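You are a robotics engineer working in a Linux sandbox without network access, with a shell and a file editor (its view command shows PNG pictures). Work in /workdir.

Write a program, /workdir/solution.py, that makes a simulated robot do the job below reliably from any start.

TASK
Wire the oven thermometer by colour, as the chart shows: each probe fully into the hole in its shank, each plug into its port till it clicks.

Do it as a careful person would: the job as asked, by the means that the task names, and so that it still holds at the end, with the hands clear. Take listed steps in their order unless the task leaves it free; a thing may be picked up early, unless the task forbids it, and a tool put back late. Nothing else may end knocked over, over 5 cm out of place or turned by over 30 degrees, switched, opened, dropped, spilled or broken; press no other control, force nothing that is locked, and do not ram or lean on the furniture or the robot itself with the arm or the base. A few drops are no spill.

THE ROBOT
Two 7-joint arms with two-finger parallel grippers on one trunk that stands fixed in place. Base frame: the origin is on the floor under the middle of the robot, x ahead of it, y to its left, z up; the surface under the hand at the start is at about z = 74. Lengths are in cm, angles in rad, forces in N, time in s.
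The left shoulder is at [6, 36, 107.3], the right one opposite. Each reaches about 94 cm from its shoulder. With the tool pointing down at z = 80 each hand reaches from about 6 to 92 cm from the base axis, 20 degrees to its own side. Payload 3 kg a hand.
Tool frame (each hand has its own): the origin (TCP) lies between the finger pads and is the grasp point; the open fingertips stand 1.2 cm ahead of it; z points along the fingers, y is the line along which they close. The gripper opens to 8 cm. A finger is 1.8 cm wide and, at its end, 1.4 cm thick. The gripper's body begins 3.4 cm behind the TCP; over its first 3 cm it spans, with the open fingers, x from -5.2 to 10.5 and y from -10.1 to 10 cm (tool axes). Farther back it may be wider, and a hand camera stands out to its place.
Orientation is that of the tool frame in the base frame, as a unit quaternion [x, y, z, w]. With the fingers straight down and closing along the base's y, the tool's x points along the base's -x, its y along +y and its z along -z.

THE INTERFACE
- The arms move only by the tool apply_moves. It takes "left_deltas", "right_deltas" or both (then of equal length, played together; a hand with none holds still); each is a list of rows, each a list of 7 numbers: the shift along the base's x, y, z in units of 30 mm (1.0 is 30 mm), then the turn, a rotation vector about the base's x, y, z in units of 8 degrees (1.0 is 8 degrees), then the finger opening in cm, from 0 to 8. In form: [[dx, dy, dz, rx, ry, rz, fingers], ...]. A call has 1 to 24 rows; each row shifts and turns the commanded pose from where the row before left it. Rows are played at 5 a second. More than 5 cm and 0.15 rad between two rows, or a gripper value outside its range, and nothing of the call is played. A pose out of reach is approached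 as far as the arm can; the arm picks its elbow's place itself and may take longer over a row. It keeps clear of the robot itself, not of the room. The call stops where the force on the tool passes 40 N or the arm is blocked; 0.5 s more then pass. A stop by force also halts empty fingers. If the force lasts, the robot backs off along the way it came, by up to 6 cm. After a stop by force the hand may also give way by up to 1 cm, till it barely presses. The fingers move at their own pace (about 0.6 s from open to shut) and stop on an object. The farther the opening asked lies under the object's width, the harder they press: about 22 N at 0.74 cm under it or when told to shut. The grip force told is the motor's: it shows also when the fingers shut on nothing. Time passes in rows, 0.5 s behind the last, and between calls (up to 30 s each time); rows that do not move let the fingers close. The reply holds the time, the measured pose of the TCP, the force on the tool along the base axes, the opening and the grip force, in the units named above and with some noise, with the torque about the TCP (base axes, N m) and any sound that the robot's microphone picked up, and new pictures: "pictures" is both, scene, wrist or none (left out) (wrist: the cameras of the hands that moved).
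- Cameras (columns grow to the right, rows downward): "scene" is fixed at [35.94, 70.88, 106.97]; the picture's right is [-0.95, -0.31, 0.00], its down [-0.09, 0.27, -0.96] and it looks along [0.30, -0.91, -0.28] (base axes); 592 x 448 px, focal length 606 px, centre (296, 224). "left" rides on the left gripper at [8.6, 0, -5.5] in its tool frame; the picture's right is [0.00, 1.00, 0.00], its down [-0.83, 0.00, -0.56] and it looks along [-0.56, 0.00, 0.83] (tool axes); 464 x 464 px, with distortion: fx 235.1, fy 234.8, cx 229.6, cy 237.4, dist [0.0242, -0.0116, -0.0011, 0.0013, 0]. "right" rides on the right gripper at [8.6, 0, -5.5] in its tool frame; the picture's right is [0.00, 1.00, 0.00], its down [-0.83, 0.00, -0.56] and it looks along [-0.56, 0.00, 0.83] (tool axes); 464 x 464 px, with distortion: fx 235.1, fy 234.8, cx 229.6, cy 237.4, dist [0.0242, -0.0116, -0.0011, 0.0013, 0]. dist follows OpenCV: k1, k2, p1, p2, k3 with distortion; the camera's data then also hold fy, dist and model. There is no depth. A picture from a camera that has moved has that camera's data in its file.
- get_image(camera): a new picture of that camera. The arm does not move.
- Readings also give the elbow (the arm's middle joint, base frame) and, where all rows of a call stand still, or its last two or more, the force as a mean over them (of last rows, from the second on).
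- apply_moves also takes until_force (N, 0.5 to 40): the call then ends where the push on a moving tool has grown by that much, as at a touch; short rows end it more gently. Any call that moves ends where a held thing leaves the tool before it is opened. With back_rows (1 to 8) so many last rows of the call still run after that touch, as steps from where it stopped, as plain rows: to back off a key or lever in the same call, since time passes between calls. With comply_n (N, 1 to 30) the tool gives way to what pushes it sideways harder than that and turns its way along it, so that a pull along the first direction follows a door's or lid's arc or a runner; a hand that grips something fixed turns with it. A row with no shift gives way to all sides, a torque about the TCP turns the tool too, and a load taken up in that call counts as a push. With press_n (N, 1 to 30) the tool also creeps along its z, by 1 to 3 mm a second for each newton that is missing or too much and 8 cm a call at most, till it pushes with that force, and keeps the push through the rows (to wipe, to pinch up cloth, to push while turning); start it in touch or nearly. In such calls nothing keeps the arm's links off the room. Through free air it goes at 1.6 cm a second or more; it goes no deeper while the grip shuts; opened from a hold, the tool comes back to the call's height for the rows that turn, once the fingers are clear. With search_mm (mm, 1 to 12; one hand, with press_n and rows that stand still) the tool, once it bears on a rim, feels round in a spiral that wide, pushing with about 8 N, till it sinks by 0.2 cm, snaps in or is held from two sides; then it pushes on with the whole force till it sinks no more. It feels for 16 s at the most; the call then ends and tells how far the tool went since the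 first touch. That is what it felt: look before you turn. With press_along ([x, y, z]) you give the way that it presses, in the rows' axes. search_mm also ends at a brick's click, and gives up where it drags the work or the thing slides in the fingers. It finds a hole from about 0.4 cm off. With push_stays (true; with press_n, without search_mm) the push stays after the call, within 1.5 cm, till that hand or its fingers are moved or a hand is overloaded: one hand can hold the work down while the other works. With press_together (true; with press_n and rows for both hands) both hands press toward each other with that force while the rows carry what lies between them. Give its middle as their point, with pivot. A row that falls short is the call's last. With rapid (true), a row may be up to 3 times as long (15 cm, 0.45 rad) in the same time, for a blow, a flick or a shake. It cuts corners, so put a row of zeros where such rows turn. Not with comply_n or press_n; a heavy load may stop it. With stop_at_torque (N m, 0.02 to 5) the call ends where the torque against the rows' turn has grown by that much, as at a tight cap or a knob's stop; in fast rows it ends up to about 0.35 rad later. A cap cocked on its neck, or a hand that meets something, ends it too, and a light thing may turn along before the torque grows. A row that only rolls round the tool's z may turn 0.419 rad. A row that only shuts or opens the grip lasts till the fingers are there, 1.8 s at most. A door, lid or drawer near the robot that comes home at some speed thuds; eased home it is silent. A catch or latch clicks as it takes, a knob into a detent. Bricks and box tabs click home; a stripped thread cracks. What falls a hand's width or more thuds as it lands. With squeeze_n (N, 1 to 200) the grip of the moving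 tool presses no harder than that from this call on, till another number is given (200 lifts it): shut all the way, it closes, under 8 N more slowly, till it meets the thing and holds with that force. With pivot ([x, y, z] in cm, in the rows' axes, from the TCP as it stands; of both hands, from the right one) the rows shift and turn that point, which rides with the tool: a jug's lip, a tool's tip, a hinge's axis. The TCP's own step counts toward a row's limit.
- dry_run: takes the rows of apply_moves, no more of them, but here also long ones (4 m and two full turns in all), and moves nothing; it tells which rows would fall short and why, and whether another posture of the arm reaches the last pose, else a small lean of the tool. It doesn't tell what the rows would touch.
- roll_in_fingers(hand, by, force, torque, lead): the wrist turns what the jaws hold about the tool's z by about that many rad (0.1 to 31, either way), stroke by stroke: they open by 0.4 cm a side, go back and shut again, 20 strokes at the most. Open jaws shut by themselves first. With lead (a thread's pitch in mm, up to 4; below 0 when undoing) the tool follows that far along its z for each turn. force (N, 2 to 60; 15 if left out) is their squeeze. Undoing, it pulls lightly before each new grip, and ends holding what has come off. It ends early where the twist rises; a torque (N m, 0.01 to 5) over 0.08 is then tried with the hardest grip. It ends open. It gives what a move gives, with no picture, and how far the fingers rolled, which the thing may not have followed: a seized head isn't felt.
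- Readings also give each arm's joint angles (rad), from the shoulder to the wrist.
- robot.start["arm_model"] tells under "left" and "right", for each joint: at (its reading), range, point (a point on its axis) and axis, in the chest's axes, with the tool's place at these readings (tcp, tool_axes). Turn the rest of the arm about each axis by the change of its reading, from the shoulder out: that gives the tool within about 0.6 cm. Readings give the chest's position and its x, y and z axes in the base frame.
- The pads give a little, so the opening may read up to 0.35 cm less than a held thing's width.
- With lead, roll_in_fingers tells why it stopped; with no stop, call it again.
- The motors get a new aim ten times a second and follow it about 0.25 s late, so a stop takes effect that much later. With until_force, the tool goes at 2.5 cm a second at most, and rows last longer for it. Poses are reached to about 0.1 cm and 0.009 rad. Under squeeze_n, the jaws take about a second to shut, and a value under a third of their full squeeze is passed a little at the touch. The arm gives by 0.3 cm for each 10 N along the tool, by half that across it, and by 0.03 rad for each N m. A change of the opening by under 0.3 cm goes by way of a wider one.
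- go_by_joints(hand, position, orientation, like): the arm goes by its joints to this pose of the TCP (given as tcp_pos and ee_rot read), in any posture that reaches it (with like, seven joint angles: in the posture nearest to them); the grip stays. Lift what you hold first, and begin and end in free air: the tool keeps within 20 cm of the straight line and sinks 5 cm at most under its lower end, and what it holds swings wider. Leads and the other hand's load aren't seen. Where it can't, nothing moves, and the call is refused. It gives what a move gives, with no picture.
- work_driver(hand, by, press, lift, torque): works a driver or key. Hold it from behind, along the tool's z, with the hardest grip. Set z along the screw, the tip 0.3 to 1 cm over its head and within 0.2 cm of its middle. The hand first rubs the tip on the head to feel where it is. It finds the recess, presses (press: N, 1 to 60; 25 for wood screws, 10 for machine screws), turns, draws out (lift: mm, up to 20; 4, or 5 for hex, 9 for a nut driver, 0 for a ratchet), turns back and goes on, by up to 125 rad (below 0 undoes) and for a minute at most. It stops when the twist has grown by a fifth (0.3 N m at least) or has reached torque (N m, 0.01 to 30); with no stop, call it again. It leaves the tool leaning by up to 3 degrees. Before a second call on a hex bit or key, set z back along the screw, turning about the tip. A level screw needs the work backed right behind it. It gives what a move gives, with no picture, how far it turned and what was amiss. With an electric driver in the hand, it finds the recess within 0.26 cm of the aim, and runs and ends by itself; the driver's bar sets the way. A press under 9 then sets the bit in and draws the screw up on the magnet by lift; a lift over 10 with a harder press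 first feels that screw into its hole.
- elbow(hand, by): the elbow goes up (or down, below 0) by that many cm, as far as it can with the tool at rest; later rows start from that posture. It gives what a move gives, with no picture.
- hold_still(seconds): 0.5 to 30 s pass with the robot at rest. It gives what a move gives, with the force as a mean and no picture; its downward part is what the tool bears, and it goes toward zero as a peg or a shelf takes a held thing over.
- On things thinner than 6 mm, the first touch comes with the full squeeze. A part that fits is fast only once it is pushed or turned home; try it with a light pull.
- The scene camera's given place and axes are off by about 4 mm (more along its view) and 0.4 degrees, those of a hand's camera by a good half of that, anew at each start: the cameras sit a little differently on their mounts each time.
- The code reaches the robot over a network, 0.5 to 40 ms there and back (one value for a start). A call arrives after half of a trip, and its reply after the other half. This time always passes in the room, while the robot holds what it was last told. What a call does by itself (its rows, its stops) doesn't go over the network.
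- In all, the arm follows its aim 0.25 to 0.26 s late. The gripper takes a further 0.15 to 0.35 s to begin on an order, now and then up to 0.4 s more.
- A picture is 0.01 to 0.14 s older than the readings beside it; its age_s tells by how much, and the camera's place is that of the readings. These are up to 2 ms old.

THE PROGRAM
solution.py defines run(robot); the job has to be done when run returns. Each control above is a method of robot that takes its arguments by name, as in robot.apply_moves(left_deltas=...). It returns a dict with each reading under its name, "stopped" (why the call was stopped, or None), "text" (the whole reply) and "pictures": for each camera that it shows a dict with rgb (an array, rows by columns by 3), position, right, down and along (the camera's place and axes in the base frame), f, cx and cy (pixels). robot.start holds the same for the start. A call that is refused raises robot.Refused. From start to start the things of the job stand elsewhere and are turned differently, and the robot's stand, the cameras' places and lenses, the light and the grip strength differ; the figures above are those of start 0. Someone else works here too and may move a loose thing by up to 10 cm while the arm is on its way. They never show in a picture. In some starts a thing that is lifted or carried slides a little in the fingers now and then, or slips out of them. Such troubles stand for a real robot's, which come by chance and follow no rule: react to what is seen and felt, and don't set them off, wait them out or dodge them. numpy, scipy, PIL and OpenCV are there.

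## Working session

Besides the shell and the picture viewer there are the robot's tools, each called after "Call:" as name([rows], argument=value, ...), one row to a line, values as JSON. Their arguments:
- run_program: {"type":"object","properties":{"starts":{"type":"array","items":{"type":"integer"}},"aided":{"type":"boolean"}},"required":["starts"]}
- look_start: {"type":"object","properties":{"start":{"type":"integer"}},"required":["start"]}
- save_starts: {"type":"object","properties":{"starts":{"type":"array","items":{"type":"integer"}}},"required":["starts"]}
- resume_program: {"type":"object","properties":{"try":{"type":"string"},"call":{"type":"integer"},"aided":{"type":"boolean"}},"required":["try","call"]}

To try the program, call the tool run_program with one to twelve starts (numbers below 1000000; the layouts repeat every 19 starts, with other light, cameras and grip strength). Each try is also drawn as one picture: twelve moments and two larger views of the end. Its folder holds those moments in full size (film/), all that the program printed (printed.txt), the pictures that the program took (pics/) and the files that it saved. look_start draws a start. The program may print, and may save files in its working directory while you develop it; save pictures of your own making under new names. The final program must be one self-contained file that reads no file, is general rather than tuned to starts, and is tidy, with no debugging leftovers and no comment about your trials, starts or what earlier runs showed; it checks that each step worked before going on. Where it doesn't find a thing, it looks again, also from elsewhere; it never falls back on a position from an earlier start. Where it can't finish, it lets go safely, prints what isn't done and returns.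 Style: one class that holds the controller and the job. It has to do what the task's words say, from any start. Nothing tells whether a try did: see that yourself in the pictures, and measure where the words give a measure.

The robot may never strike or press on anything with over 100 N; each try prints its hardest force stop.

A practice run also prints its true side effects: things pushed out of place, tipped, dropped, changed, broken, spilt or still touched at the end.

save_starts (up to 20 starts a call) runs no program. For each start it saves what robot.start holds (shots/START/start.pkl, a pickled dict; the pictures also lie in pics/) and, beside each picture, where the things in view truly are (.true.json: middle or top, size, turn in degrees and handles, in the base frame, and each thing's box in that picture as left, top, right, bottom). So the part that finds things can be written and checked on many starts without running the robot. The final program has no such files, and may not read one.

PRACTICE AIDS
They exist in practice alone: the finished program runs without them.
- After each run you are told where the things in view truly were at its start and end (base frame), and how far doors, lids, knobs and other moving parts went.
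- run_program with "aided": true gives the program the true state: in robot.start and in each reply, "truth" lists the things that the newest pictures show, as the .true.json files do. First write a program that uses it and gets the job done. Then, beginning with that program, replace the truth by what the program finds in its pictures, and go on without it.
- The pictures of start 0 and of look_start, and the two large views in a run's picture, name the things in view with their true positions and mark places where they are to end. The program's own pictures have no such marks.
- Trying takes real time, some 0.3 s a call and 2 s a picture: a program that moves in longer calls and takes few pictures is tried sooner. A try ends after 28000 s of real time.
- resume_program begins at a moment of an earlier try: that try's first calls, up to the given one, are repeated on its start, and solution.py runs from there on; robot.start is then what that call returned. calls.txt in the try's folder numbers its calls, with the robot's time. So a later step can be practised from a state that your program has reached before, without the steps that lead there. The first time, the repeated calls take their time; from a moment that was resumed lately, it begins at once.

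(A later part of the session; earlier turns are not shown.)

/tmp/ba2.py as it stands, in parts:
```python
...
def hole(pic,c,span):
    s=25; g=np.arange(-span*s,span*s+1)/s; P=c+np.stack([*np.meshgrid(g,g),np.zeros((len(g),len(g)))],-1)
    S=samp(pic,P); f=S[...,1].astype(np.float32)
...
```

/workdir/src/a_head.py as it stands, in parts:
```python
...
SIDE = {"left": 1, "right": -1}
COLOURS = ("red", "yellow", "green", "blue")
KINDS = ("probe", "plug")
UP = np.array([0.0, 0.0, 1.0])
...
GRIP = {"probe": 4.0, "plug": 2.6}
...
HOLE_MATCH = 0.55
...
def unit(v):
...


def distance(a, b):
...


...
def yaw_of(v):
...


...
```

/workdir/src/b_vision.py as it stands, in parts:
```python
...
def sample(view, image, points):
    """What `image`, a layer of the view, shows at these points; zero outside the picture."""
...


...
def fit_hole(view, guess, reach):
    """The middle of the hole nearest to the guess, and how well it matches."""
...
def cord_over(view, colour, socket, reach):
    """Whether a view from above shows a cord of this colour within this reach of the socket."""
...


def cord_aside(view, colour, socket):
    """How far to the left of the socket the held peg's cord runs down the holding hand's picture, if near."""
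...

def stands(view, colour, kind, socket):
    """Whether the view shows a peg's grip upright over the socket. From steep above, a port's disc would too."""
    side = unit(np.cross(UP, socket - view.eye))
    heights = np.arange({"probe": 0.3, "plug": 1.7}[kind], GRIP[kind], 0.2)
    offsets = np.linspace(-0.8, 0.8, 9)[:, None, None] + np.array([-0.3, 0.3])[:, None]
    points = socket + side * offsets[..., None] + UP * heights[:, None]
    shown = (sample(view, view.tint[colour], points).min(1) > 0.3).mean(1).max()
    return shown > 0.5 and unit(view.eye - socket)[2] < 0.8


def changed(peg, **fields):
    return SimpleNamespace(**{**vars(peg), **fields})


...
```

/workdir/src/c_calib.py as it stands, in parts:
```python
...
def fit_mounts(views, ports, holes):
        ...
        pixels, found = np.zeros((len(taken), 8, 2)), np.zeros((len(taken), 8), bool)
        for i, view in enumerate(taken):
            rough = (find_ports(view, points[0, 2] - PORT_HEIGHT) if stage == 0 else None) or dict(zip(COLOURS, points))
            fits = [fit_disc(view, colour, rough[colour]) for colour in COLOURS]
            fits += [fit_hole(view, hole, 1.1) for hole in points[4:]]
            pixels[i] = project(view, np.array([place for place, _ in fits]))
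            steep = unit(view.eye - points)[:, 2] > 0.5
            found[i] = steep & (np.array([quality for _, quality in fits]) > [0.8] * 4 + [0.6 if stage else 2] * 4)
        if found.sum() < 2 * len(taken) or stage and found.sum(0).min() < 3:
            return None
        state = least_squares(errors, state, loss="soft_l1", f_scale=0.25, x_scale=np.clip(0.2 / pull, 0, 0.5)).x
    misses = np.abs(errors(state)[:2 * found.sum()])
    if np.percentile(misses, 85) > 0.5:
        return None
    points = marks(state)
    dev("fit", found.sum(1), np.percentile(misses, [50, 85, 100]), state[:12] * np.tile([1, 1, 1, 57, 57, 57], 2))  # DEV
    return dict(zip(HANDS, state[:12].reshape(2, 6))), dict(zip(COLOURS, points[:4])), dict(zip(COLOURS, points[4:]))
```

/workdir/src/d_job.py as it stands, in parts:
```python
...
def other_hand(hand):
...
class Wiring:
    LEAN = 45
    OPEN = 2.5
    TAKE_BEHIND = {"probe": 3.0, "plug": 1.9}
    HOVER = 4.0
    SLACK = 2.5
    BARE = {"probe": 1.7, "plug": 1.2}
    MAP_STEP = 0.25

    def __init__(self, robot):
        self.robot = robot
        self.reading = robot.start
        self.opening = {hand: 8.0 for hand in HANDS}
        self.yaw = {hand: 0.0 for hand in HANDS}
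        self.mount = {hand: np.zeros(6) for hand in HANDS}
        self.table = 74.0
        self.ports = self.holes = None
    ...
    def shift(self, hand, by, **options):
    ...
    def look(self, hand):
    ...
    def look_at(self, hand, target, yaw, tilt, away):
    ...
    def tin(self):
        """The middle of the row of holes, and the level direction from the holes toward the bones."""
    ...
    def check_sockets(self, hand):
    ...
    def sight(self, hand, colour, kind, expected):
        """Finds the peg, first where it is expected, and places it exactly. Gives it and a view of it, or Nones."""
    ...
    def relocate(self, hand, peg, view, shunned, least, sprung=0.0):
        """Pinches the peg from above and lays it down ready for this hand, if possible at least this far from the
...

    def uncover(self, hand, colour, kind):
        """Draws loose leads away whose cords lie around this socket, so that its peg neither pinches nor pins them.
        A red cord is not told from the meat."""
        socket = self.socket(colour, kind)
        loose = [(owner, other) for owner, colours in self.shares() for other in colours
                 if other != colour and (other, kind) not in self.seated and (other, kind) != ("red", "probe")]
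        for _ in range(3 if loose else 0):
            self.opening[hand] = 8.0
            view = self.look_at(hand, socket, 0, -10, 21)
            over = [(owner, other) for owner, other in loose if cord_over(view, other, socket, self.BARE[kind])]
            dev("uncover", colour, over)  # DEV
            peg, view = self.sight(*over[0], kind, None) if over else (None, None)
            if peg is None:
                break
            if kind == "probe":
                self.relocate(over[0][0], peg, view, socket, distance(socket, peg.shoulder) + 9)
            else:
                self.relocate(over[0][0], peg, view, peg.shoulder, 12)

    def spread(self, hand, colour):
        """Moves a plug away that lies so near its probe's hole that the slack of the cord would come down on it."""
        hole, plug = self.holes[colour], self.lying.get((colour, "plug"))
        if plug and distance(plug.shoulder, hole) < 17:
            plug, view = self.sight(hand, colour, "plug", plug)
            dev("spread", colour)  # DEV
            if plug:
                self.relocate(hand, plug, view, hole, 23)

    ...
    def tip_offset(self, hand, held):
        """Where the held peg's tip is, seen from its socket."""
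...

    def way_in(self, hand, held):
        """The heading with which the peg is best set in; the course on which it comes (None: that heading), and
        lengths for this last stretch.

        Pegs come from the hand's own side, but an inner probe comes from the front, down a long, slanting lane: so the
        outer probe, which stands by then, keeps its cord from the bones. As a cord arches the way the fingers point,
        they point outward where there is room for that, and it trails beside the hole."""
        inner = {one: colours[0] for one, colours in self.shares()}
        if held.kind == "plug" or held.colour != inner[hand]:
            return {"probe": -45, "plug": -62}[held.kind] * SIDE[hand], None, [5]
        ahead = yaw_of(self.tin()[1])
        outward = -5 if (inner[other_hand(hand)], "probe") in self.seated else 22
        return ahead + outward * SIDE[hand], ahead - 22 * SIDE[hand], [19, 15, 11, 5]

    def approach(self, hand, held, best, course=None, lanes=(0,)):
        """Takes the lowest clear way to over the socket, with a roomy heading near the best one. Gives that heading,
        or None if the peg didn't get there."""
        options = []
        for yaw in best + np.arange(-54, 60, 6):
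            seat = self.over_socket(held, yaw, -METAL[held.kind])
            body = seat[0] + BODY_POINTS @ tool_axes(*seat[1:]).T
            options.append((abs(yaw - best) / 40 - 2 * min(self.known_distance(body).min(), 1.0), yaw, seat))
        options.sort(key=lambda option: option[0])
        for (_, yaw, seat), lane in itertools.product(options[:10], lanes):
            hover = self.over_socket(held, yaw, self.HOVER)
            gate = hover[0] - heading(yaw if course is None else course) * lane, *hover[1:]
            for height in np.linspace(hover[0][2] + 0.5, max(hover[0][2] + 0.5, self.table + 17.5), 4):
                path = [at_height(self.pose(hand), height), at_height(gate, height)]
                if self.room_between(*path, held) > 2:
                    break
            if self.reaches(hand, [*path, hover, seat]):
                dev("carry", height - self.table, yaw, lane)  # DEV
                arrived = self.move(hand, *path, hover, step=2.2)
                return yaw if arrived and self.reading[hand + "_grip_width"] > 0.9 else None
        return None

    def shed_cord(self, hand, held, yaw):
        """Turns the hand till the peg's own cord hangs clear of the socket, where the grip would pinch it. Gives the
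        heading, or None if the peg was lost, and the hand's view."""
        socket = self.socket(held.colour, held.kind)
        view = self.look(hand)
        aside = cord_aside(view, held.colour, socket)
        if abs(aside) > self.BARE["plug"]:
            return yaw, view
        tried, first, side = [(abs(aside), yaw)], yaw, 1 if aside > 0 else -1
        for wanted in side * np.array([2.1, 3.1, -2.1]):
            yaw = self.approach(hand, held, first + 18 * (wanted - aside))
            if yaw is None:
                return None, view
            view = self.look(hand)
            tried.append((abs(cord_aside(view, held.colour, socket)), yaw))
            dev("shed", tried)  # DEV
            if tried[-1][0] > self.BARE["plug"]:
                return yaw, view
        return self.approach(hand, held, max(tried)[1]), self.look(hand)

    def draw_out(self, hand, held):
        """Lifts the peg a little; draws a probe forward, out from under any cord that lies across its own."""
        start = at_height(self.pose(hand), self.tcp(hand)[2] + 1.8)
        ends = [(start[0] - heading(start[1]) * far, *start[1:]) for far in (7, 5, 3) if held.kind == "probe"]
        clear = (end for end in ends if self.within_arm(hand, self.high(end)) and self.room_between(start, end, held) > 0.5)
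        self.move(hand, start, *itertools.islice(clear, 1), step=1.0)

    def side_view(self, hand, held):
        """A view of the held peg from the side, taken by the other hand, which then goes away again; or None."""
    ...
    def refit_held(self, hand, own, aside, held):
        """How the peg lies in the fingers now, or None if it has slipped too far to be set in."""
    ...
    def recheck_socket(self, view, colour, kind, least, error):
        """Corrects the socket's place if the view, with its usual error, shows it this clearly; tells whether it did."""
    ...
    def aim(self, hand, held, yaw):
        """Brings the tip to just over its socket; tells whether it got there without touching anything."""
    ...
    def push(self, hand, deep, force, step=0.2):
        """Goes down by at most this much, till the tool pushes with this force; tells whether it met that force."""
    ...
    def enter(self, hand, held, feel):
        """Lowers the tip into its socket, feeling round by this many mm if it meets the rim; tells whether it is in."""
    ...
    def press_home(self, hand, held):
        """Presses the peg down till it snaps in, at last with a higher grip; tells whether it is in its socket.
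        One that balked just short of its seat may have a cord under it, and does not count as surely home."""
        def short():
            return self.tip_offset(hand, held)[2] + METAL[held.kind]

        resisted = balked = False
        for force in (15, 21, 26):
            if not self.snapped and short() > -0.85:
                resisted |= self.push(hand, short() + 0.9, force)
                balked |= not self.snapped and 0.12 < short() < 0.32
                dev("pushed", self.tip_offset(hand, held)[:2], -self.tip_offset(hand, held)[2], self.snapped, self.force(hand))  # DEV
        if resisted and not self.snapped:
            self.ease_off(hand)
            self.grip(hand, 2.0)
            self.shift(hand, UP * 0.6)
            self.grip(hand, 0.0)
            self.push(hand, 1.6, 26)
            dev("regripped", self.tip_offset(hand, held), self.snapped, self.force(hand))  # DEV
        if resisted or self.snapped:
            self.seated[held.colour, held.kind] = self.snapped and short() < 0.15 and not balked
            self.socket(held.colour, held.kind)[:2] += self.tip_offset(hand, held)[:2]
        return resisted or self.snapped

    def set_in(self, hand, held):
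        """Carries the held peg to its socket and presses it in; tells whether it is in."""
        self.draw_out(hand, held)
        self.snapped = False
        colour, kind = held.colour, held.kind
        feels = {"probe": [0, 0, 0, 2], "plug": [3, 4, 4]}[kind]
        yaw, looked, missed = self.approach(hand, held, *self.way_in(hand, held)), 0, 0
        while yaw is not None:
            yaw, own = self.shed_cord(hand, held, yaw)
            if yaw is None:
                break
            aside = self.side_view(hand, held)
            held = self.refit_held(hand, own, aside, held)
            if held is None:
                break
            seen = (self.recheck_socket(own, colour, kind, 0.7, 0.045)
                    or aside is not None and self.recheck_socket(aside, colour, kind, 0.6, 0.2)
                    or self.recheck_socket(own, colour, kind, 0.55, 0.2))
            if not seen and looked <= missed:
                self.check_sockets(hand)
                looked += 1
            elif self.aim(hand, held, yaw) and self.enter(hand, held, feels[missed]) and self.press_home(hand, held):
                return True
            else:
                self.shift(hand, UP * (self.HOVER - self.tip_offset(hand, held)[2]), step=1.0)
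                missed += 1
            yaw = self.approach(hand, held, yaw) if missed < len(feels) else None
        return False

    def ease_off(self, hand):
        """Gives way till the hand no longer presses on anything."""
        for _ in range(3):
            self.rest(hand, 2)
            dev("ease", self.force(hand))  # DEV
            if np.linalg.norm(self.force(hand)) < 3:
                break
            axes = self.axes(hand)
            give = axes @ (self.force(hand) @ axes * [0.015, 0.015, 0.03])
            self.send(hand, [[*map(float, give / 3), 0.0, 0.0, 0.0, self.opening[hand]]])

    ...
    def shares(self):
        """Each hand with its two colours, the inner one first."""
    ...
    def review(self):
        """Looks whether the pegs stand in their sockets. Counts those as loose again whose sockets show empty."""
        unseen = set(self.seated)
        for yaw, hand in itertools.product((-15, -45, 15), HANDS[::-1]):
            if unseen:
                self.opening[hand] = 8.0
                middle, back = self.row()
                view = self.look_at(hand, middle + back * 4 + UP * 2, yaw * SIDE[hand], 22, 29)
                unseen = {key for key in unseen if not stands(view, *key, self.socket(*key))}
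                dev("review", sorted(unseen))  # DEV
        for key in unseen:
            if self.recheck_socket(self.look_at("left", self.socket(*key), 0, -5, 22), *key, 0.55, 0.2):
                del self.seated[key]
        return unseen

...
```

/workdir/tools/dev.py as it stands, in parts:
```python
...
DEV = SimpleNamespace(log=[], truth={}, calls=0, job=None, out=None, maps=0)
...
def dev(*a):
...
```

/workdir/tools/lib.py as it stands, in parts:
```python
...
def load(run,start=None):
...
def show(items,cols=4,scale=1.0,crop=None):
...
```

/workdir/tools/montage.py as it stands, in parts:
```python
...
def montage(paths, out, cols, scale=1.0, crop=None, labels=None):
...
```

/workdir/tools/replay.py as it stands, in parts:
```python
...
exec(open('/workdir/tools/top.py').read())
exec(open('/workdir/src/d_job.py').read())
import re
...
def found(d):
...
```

View /workdir/view/g.png

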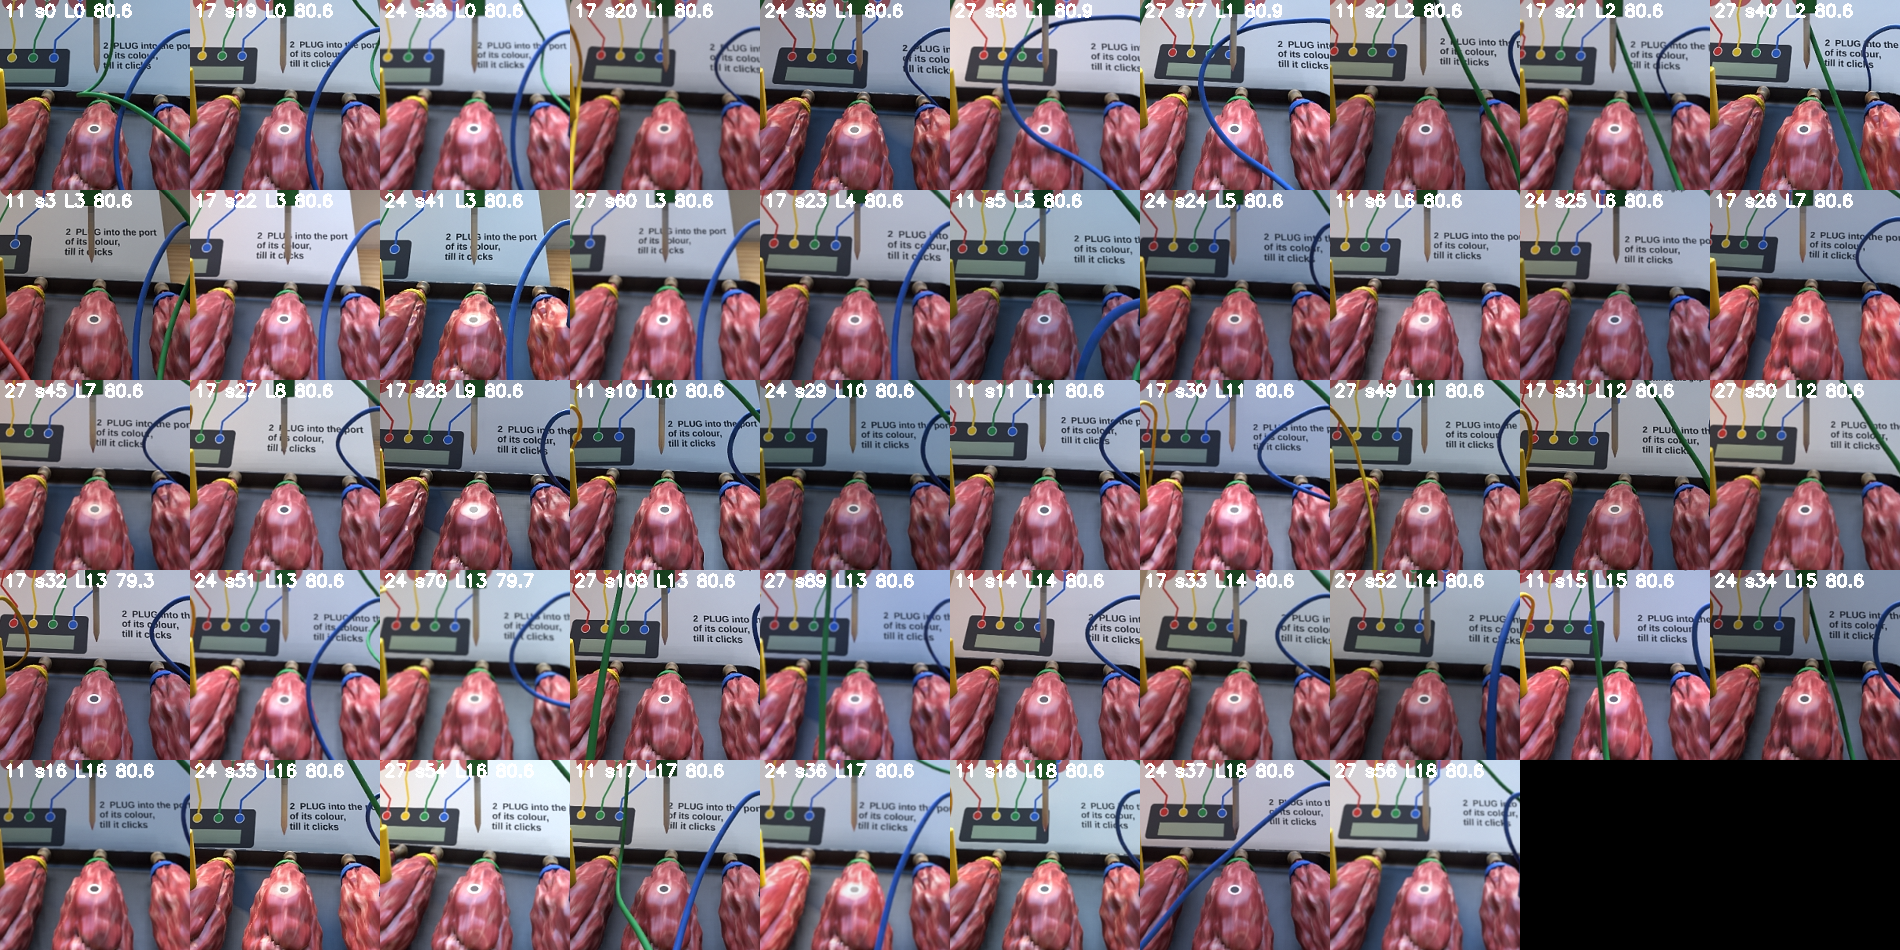

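View /workdir/view/y.png

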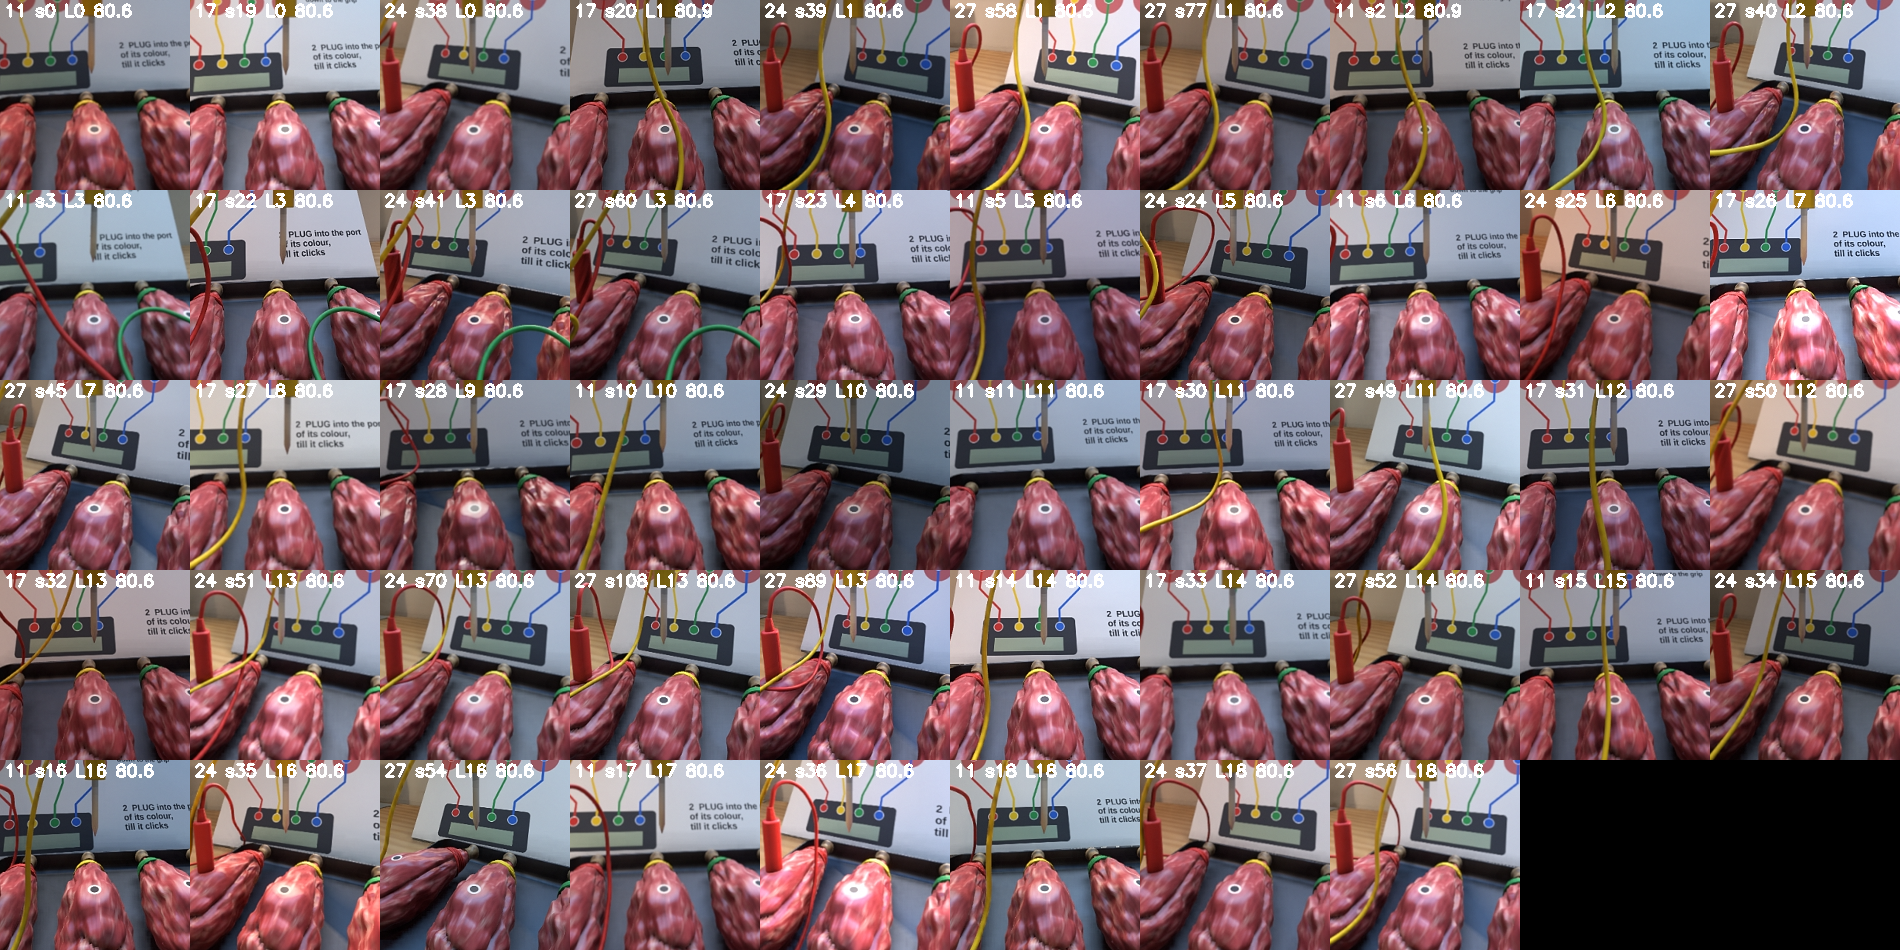

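```bash
cd /workdir && cat > /tmp/w/t5.py <<'E'
exec(open('/workdir/tools/crops.py').read())
ims=[];lab=[]
for run,s in ((24,39),(27,77),(27,58)):
    d,L=load(run,s)
    E=[e for e in L if len(e['seated'])==2 and e['cam']=='right' and 'take' not in e['tag']]+[e for e in L if len(e['seated'])==3 and e['cam']=='right' and 'search' in e['tag']][:1]
    S=[e for e in E if 'search' in e['tag']]
    H=[e for e in E if e['tag'][:3] in('set','she')]
    side=[e for e in L if len(e['seated'])==2 and 'side_view' in e['tag']]
    I=[e for e in E if e['tag'].startswith('inspect')]
    for e in (S[0],I[-1],H[0],side[0],S[-1]):
        ims.append(cv2.resize(bgr(ev(e))[::-1,::-1],(380,380),interpolation=cv2.INTER_AREA)); lab.append(f"s{s} {e['call']} {e['tag'][:18]}")
    for l in open(d+'/dev.txt'):
        if S[0]['call']<=int(l.split()[0][1:])<=H[0]['call'] and l.split()[2] in('relocate','found','spread','carry'): print(l[:150].rstrip())
montage(ims,'/workdir/view/a.png',5,1.0,None,labels=lab)
E
python3 /tmp/w/t5.py
```

```text
[106 197s] found blue probe 0 0.82 [ 64.2  -23.78  74.61] 21.10 err[-0.04 -0.02  0.01] tilt90 yaw111.0 crowding [0. 0. 0. 0.] flat True handy False
[111 205s] relocate -2.10 ([ 66.16 -23.02  75.45] 21.10 0) ([ 63.46 -27.35  75.51] 15.00 0) True 1.17
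[118 218s] found blue probe 0 0.88 [ 61.43 -27.88  74.61] 15.29 err[ 0.    0.01 -0.09] tilt91 yaw105.0 crowding [0. 0. 0. 0.] flat True handy True
[125 226s] carry 17.10 45 5
[120 211s] found blue probe 0 0.73 [ 64.16 -23.68  74.64] 19.38 err[-0.08  0.05  0.04] tilt90 yaw111.0 crowding [0. 0. 0. 0.] flat True handy False
[125 222s] relocate -2.10 ([ 66.14 -22.99  75.48] 19.38 0) ([ 59.   -16.05  75.54] -5.00 0) True 1.14
[132 234s] found blue probe 0 0.88 [ 56.96 -15.86  74.64] -5.11 err[-0.04 -0.02  0.04] tilt90 yaw85.0 crowding [0.05 0.05 0.04 0.03] flat True handy T
[139 243s] carry 17.14 45 5
[167 292s] found blue probe 0 0.70 [ 64.18 -23.69  74.61] 19.69 err[-0.06  0.04  0.01] tilt90 yaw111.0 crowding [0. 0. 0. 0.] flat True handy False
[172 302s] relocate -2.10 ([ 66.16 -22.99  75.45] 19.69 0) ([ 59.03 -16.03  75.51] -5.00 0) True 1.10
[179 315s] found blue probe 0 0.79 [ 57.05 -15.78  74.61] -4.96 err[0.05 0.06 0.01] tilt90 yaw86.0 crowding [0. 0. 0. 0.] flat True handy True
[186 323s] carry 17.14 45 5
```

View /workdir/view/a.png

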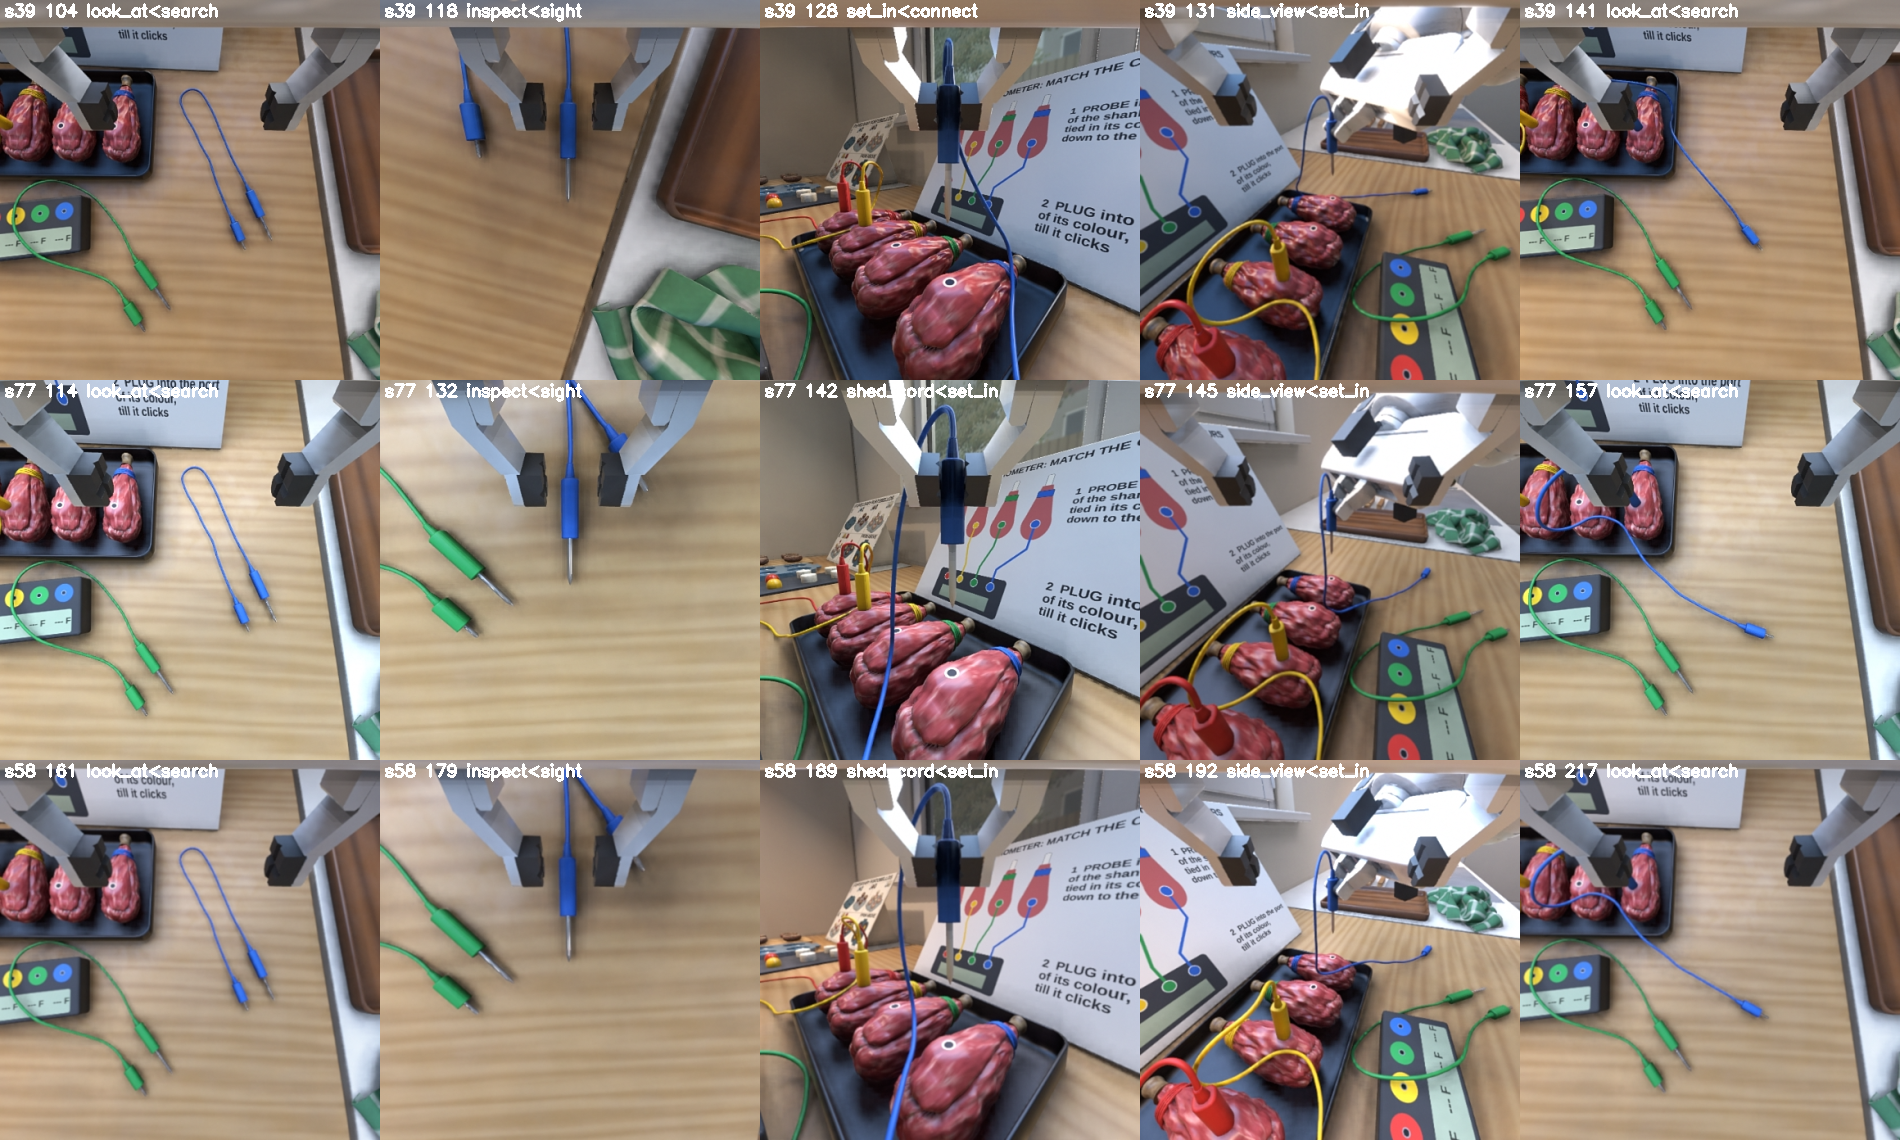

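```bash
cd /workdir && python3 tools/brief.py 27 108 90 | head -4 | cut -c1-1500; python3 tools/brief.py 27 89 90 | head -3 | cut -c1-1200; python3 -c "
exec(open('tools/crops.py').read())
d,L=load(27,108)
ims=[];lab=[]
E=[e for e in L if len(e['seated'])==0 and e['call']>27 and 'take' not in e['tag'] and not e['tag'].startswith('inspect')]+[e for e in L if len(e['seated'])==1][:2]
print([(e['call'],e['tag'][:12]) for e in E])
for e in E[:12]+E[-3:]:
    ims.append(cv2.resize(bgr(ev(e))[::-1,::-1],(380,380),interpolation=cv2.INTER_AREA)); lab.append(f\"{e['call']} {e['cam'][0]} {e['tag'][:18]}\")
montage(ims,'view/a.png',5,1.0,None,labels=lab)
"
```

```text
== 027_start108
table 74.01
<[29 61s] uncover red ((left yellow))> reloc1.15 L2  49:rr 0.91 reloc1.11 L2 61:rr 0.97 took1.16 C17/-45/5 T-0.6 C17/-76/0 T-0.7 <[74 135s] shed ((0.40 -45) (0.60 -75.60))> C17/-94/0 T-0.8 <[77 137s] shed ((0.40 -45) (0.60 -75.60) (0.50 -93.60))> C17/-0/0 T-1.2 <[80 141s] shed ((0.40 -45) (0.60 -75.60) (0.50 -93.60) (0.60 -0.00))> C17/-0/0 W29/102/6 fit0.72/0.64/0.23 p-0.1b3.06 sock0.28/0.71 sock0.41/0.14 sock0.28/0.71 C17/-0/0 T-1.1 C17/-22/0 T-0.6 <[99 170s] shed ((0.90 -0.00) (0.40 -21.60))> C17/-40/0 T-0.8 <[102 172s] shed ((0.90 -0.00) (0.40 -21.60) (0.70 -39.60))> C17/54/0 T-1.3 <[105 176s] shed ((0.90 -0.00) (0.40 -21.60) (0.70 -39.60) (0.80 54.00))> C17/-0/0 W29/102/6 fit0.71/0.67/1.52 p+1.0b3.07 sock0.43/0.06 sock0.31/0.05 sock0.43/0.06 aim0.13 met1.40 push(0.06,3.44,3N) <[119 201s] short left ([75.13 11.15 82.1 ] 0.02 46.05) ([75.22 11.14 83.06] 0.09 46.67) (0> push(0.13,3.52,18N) e18 e10 e8 209s] FAILED e True False
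 135:yr 0.98 took1.13 C17/22/19 T- W29/78/4 fit0.60/0.54/-1.27 p-0.7b3.07 sock0.86/0.06 aim0.05 met0.12 C17/22/0 T- W29/78/4 fit0.61/0.56/2.23 p+1.1b3.03 sock0.86/0.04 aim0.07 met0.28 C17/22/0 T- W29/78/4 fit0.61/0.55/0.16 p+1.2b2.86 sock0.86/0.05 aim0.12 met1.26 push(0.09,3.51,1N) e0 299s] 
== 027_start89
table 74.01
<[29 60s] uncover red ((left yellow))> depth reloc1.13 L2  59:rr 0.93 reloc1.12 L2 71:rr 0.99 took1.13 C17/-45/5 T-0.5 C17/-77/0 T-0.7 <[84 150s] shed ((0.30 -45) (0.60 -77.40))> C17/-95/0 T-0.8 <[87 152s] shed ((0.30 -45) (0.60 -77.40) (0.60 -95.40))> C17/-2/0 T-1.2 <[90 156s] shed ((0.30 -45) (0.60 -77.40) (0.60 -95.40) (0.60 -1.80))> C17/-2/0 W29/102/6 fit0.62/0.58/2.00 p+1.9b2.98 sock0.27/0.73 sock0.29/1.46 sock0.27/0.73 C17/-2/0 T-1.1 C17/-25/0 T-0.8 <[109 184s] shed ((0.80 -1.80) (0.60 -25.20))> C17/-43/0 T-1. <[112 186s] shed ((0.80 -1.80) (0.60 -25.20) (0.90 -43.20))> C17/50/0 T-1.2 <[115 190s] shed ((0.80 -1.80) (0.60 -25.20) (0.90 -43.20) (0.80 50.40))> C17/-43/0 W26/115/5 fit0.66/0.61/-0.20 p+1.8b3.05 sock0.67/0.03 sock0.44/0.09 sock0.67/0.03 aim0.08 met1.40 push(0.06,3.64,1N) e1 218s] 
[(29, 'look_at<unco'), (31, 'look_at<sear'), (33, 'look_at<insp'), (45, 'look_at<unco'), (47, 'look_at<sear'), (49, 'look_at<insp'), (71, 'shed_cord<se'), (74, 'shed_cord<se'), (77, 'shed_cord<se'), (80, 'shed_cord<se'), (83, 'shed_cord<se'), (86, 'side_view<se'), (89, 'look_at<chec'), (91, 'look_at<chec'), (93, 'look_at<chec'), (96, 'shed_cord<se'), (99, 'shed_cord<se'), (102, 'shed_cord<se'), (105, 'shed_cord<se'), (108, 'shed_cord<se'), (111, 'side_view<se'), (129, 'look_at<unco'), (131, 'look_at<sear')]
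```

View /workdir/view/a.png

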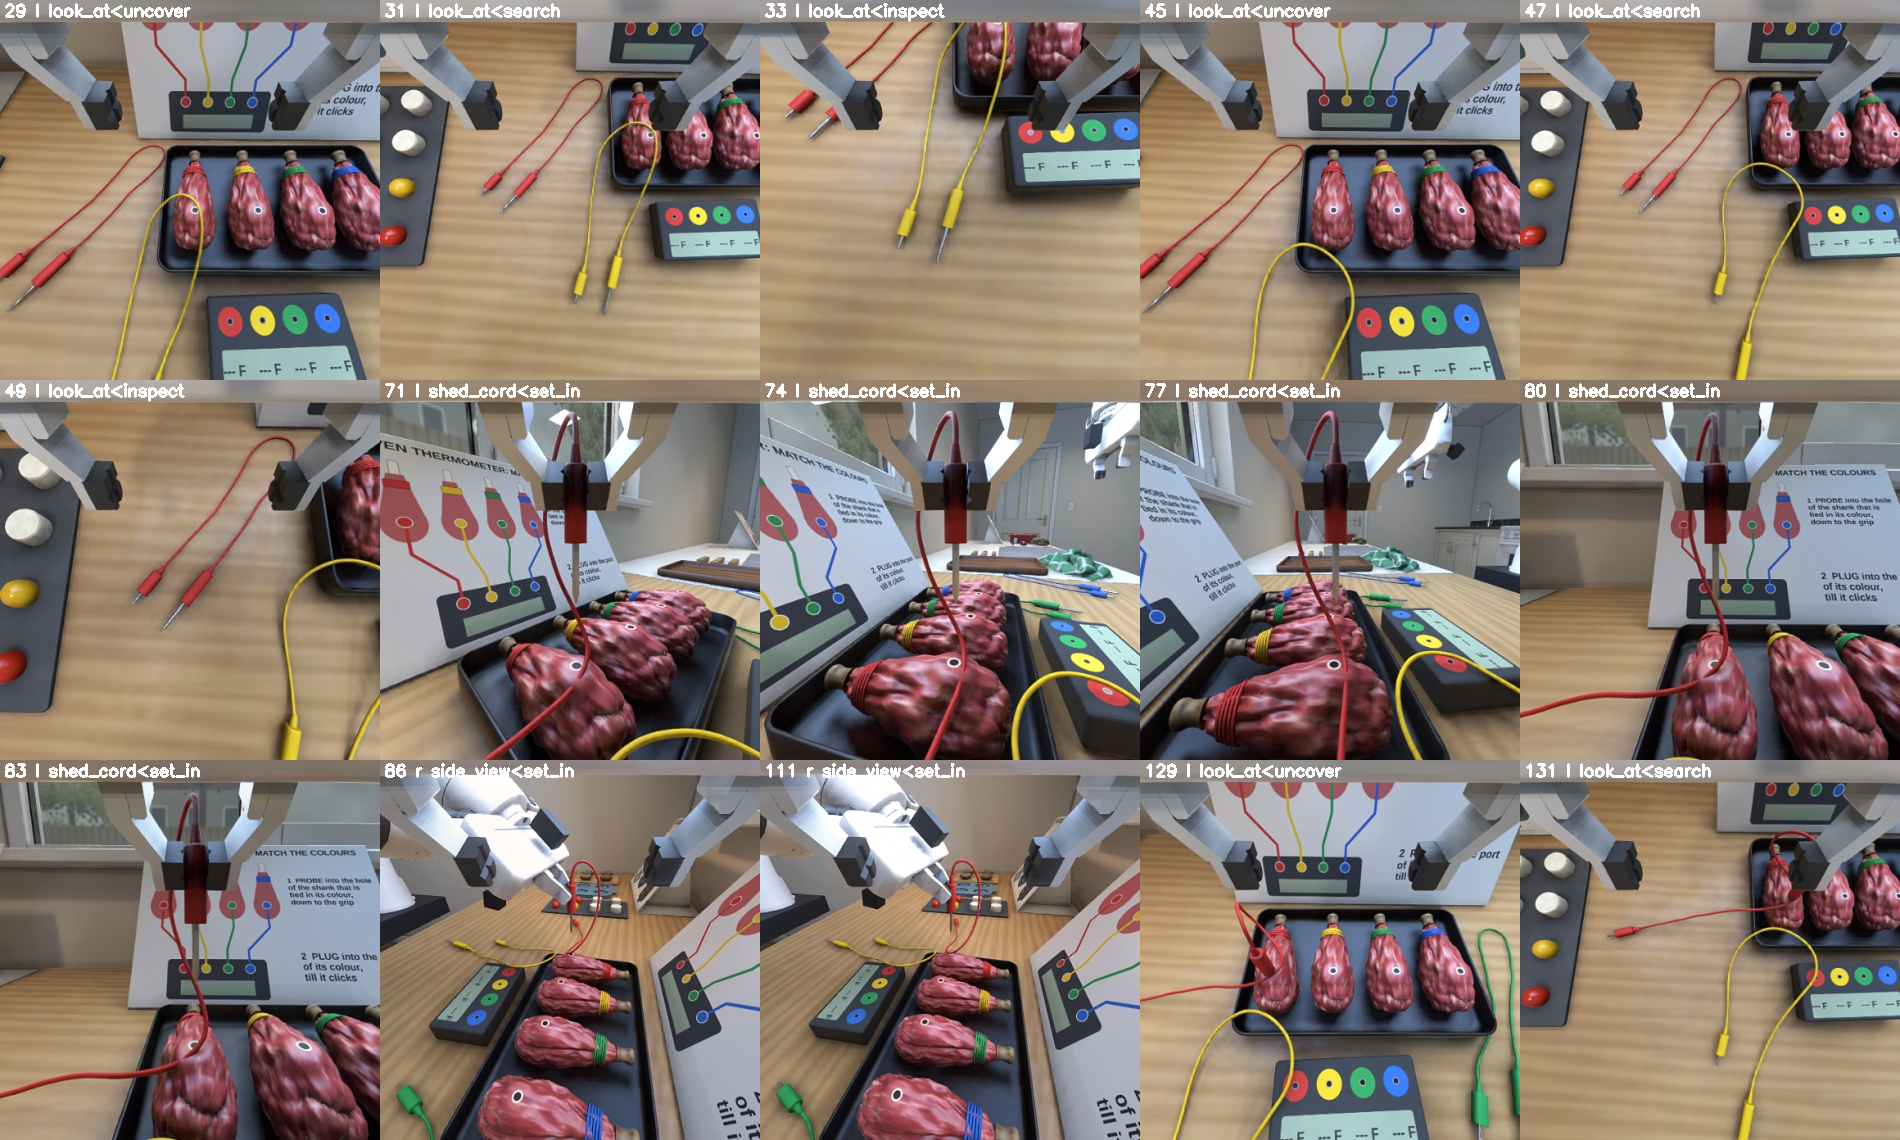

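```bash
cd /workdir && python3 - <<'E'
p='src/c_calib.py'; s=open(p).read()
s=s.replace('stage and found.sum(0).min() < 3','stage and found[:, 4:].sum(0).min() < 3')
open(p,'w').write(s)
p='src/d_job.py'; s=open(p).read()
a=s.index('    def uncover('); b=s.index('    def spread(')
s=s[:a]+'''    def uncover(self, hand, colour, kind):
        """Draws leads away by a loose end where their cords lie or arch around this socket, so that its peg neither
        pinches nor pins them. A red cord is not told from the meat."""
        socket = self.socket(colour, kind)
        ends = [(owner, other, next(end for end in KINDS if (other, end) not in self.seated))
                for owner, colours in self.shares() for other in colours
                if other != colour and (other, "plug") not in self.seated and (other, kind) != ("red", "probe")]
        for _ in range(3 if ends else 0):
            self.opening[hand] = 8.0
            view = self.look_at(hand, socket, 0, -20, 22)
            over = [end for end in ends if cord_over(view, end[1], socket, self.BARE[kind])]
            dev("uncover", colour, over)  # DEV
            peg, view = self.sight(*over[0], None) if over else (None, None)
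            if peg is None:
                break
            if kind == "probe":
                self.relocate(over[0][0], peg, view, socket, distance(socket, peg.shoulder) + 8)
            else:
                self.relocate(over[0][0], peg, view, peg.shoulder, 12)

'''+s[b:]
a=s.index('    def way_in('); b=s.index('    def approach(')
s=s[:a]+'''    def way_in(self, hand, held):
        """The heading with which the peg is best set in; the course on which it comes (None: that heading), and
        lengths for this last stretch.

        A cord arches the way the fingers point and trails along the course. So a probe comes down a long lane that
        slants in from the hand's own side, with the fingers pointing farther outward: its cord passes beside the hole.
        An inner probe comes from nearer the front, so that the outer one keeps its cord from the bones."""
        if held.kind == "plug":
            return -62 * SIDE[hand], None, [5]
        inner = {one: colours[0] for one, colours in self.shares()}
        ahead = yaw_of(self.tin()[1])
        if held.colour != inner[hand]:
            return ahead - 5 * SIDE[hand], ahead - 55 * SIDE[hand], [13, 9, 5]
        outward = -5 if (inner[other_hand(hand)], "probe") in self.seated else 22
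        return ahead + outward * SIDE[hand], ahead - 22 * SIDE[hand], [19, 15, 11, 5]

'''+s[b:]
a=s.index('    def shed_cord('); b=s.index('    def draw_out(')
s=s[:a]+'''    def shed_cord(self, hand, held, yaw):
        """Gets the peg's own cord clear of the socket, where the grip would pinch it. A plug's cord hangs free and
        follows a turn of the hand; a probe's may rest on the meat, so the probe comes in anew from farther outside.
        Gives the heading, or None if the peg was lost, and the hand's view."""
        socket = self.socket(held.colour, held.kind)
        view = self.look(hand)
        aside = cord_aside(view, held.colour, socket)
        if abs(aside) > self.CORD_GAP:
            return yaw, view
        if held.kind == "plug":
            ways = [(yaw + 18 * (np.copysign(1, aside) * wanted - aside),) for wanted in (2.1, 3.1, -2.1)]
        else:
            ahead = yaw_of(self.tin()[1])
            ways = [(ahead + outward * SIDE[hand], ahead - slant * SIDE[hand], [14, 10, 6])
                    for outward, slant in ((15, 50), (22, 80), (-30, 0))]
        tried = [(abs(aside), yaw)]
        for way in ways:
            yaw = self.approach(hand, held, *way)
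            if yaw is None:
                return None, view
            view = self.look(hand)
            tried.append((abs(cord_aside(view, held.colour, socket)), yaw))
            dev("shed", tried)  # DEV
            if tried[-1][0] > self.CORD_GAP:
                return yaw, view
        return self.approach(hand, held, max(tried)[1]), self.look(hand)

'''+s[b:]
s=s.replace('''    MAP_STEP = 0.25
''','''    CORD_GAP = 0.95
    MAP_STEP = 0.25
''')
old=s[s.index('        resisted = balked = False'):s.index('        if resisted and not self.snapped:')]
s=s.replace(old,'''        resisted = balked = False
        for force in (15, 21, 26):
            if short() > (0.15 if self.snapped else -0.85) and not (self.snapped and resisted):
                resisted = self.push(hand, short() + 0.9, force) or self.force(hand)[2] > 4
                balked |= not self.snapped and 0.12 < short() < 0.32
                dev("pushed", self.tip_offset(hand, held)[:2], -self.tip_offset(hand, held)[2], self.snapped, self.force(hand))  # DEV
''')
old=s[s.index('        yaw, looked, missed = self.approach('):s.index('    def ease_off(')]
s=s.replace(old,'''        yaw, unseen, missed = self.approach(hand, held, *self.way_in(hand, held)), 0, 0
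        while yaw is not None:
            yaw, own = self.shed_cord(hand, held, yaw) if not missed else (yaw, self.look(hand))
            if yaw is None:
                break
            aside = self.side_view(hand, held)
            held = self.refit_held(hand, own, aside, held)
            if held is None:
                break
            seen = (self.recheck_socket(own, colour, kind, 0.7, 0.045)
                    or aside is not None and self.recheck_socket(aside, colour, kind, 0.6, 0.2)
                    or self.recheck_socket(own, colour, kind, HOLE_MATCH, 0.2))
            if not seen:
                unseen += 1
                self.check_sockets(hand)
                yaw = self.approach(hand, held, *self.way_in(hand, held)) if unseen < 3 else None
            elif self.aim(hand, held, yaw) and self.enter(hand, held, feels[missed]) and self.press_home(hand, held):
                return True
            else:
                self.shift(hand, UP * (self.HOVER - self.tip_offset(hand, held)[2]), step=1.0)
                missed += 1
                yaw = self.approach(hand, held, yaw) if missed < len(feels) else None
        return False

''')
s=s.replace('*key, 0.55, 0.2)','*key, HOLE_MATCH, 0.2)')
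open(p,'w').write(s)
p='src/b_vision.py'; s=open(p).read()
old=s[s.index('def stands('):s.index('def changed(')]
s=s.replace(old,'''def stands(view, colour, kind, socket):
    """Whether the view shows a peg's grip upright over the socket. From steep above, a port's disc would too; and as
    meat may pass for a red grip, an open hole must not show."""
    side = unit(np.cross(UP, socket - view.eye))
    heights = np.arange({"probe": 0.3, "plug": 1.7}[kind], GRIP[kind], 0.2)
    offsets = np.linspace(-0.8, 0.8, 9)[:, None, None] + np.array([-0.3, 0.3])[:, None]
    points = socket + side * offsets[..., None] + UP * heights[:, None]
    shown = (sample(view, view.tint[colour], points).min(1) > 0.3).mean(1).max()
    return shown > 0.5 and unit(view.eye - socket)[2] < 0.8 and fit_hole(view, socket, 2.5)[1] < HOLE_MATCH


''')
open(p,'w').write(s)
E
cat > /tmp/w/t6.py <<'E'
exec(open('/workdir/tools/crops.py').read())
for run in (24,27):
    for d in sorted(glob.glob(f'/workdir/runs/{run:03d}_*')):
        L=pickle.load(open(d+'/log.pkl','rb')); E=[e for e in L if 'review' in e['tag']][:2]
        print(d.split('/')[-1],[[ (c[0]+k[1]) for k in KINDS for c in COLOURS if not stands(ev(e),c,k,(e['holes'] if k=='probe' else e['ports'])[c])] for e in E], max(round(fit_hole(ev(E[0]),(E[0]['holes'] if k=='probe' else E[0]['ports'])[c],2.5)[1],2) for k in KINDS for c in COLOURS),end=' | ')
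E
python3 /tmp/w/t6.py; grep -h " socket " runs/0{11,17,24,27}_*/dev.txt | awk '{print int($4*10)/10}' | sort | uniq -c | tr '\n' ' '
```

```text
024_start24 [[], []] 0.37 | 024_start25 [[]] 0.37 | 024_start29 [[], []] 0.34 | 024_start34 [[]] 0.41 | 024_start35 [[]] 0.39 | 024_start36 [[]] 0.39 | 024_start37 [[]] 0.39 | 024_start38 [[]] 0.32 | 024_start39 [[]] 0.39 | 024_start41 [[]] 0.38 | 024_start51 [['yr']] 0.34 | 024_start70 [['gr', 'yl'], ['gr', 'br']] 0.33 | 027_start108 [[]] 0.38 | 027_start40 [[]] 0.43 | 027_start45 [[]] 0.44 | 027_start49 [[]] 0.38 | 027_start50 [[]] 0.35 | 027_start52 [['gr'], []] 0.31 | 027_start54 [['rr'], ['rr']] 0.58 | 027_start56 [[]] 0.32 | 027_start58 [['br'], ['br']] 0.39 | 027_start60 [[]] 0.35 | 027_start77 [['br'], ['br']] 0.4 | 027_start89 [['yr', 'gr'], []] 0.33 |       6 0       8 0.2      16 0.3      11 0.4       7 0.5      27 0.6      33 0.7     170 0.8      34 0.9     188 1 
```

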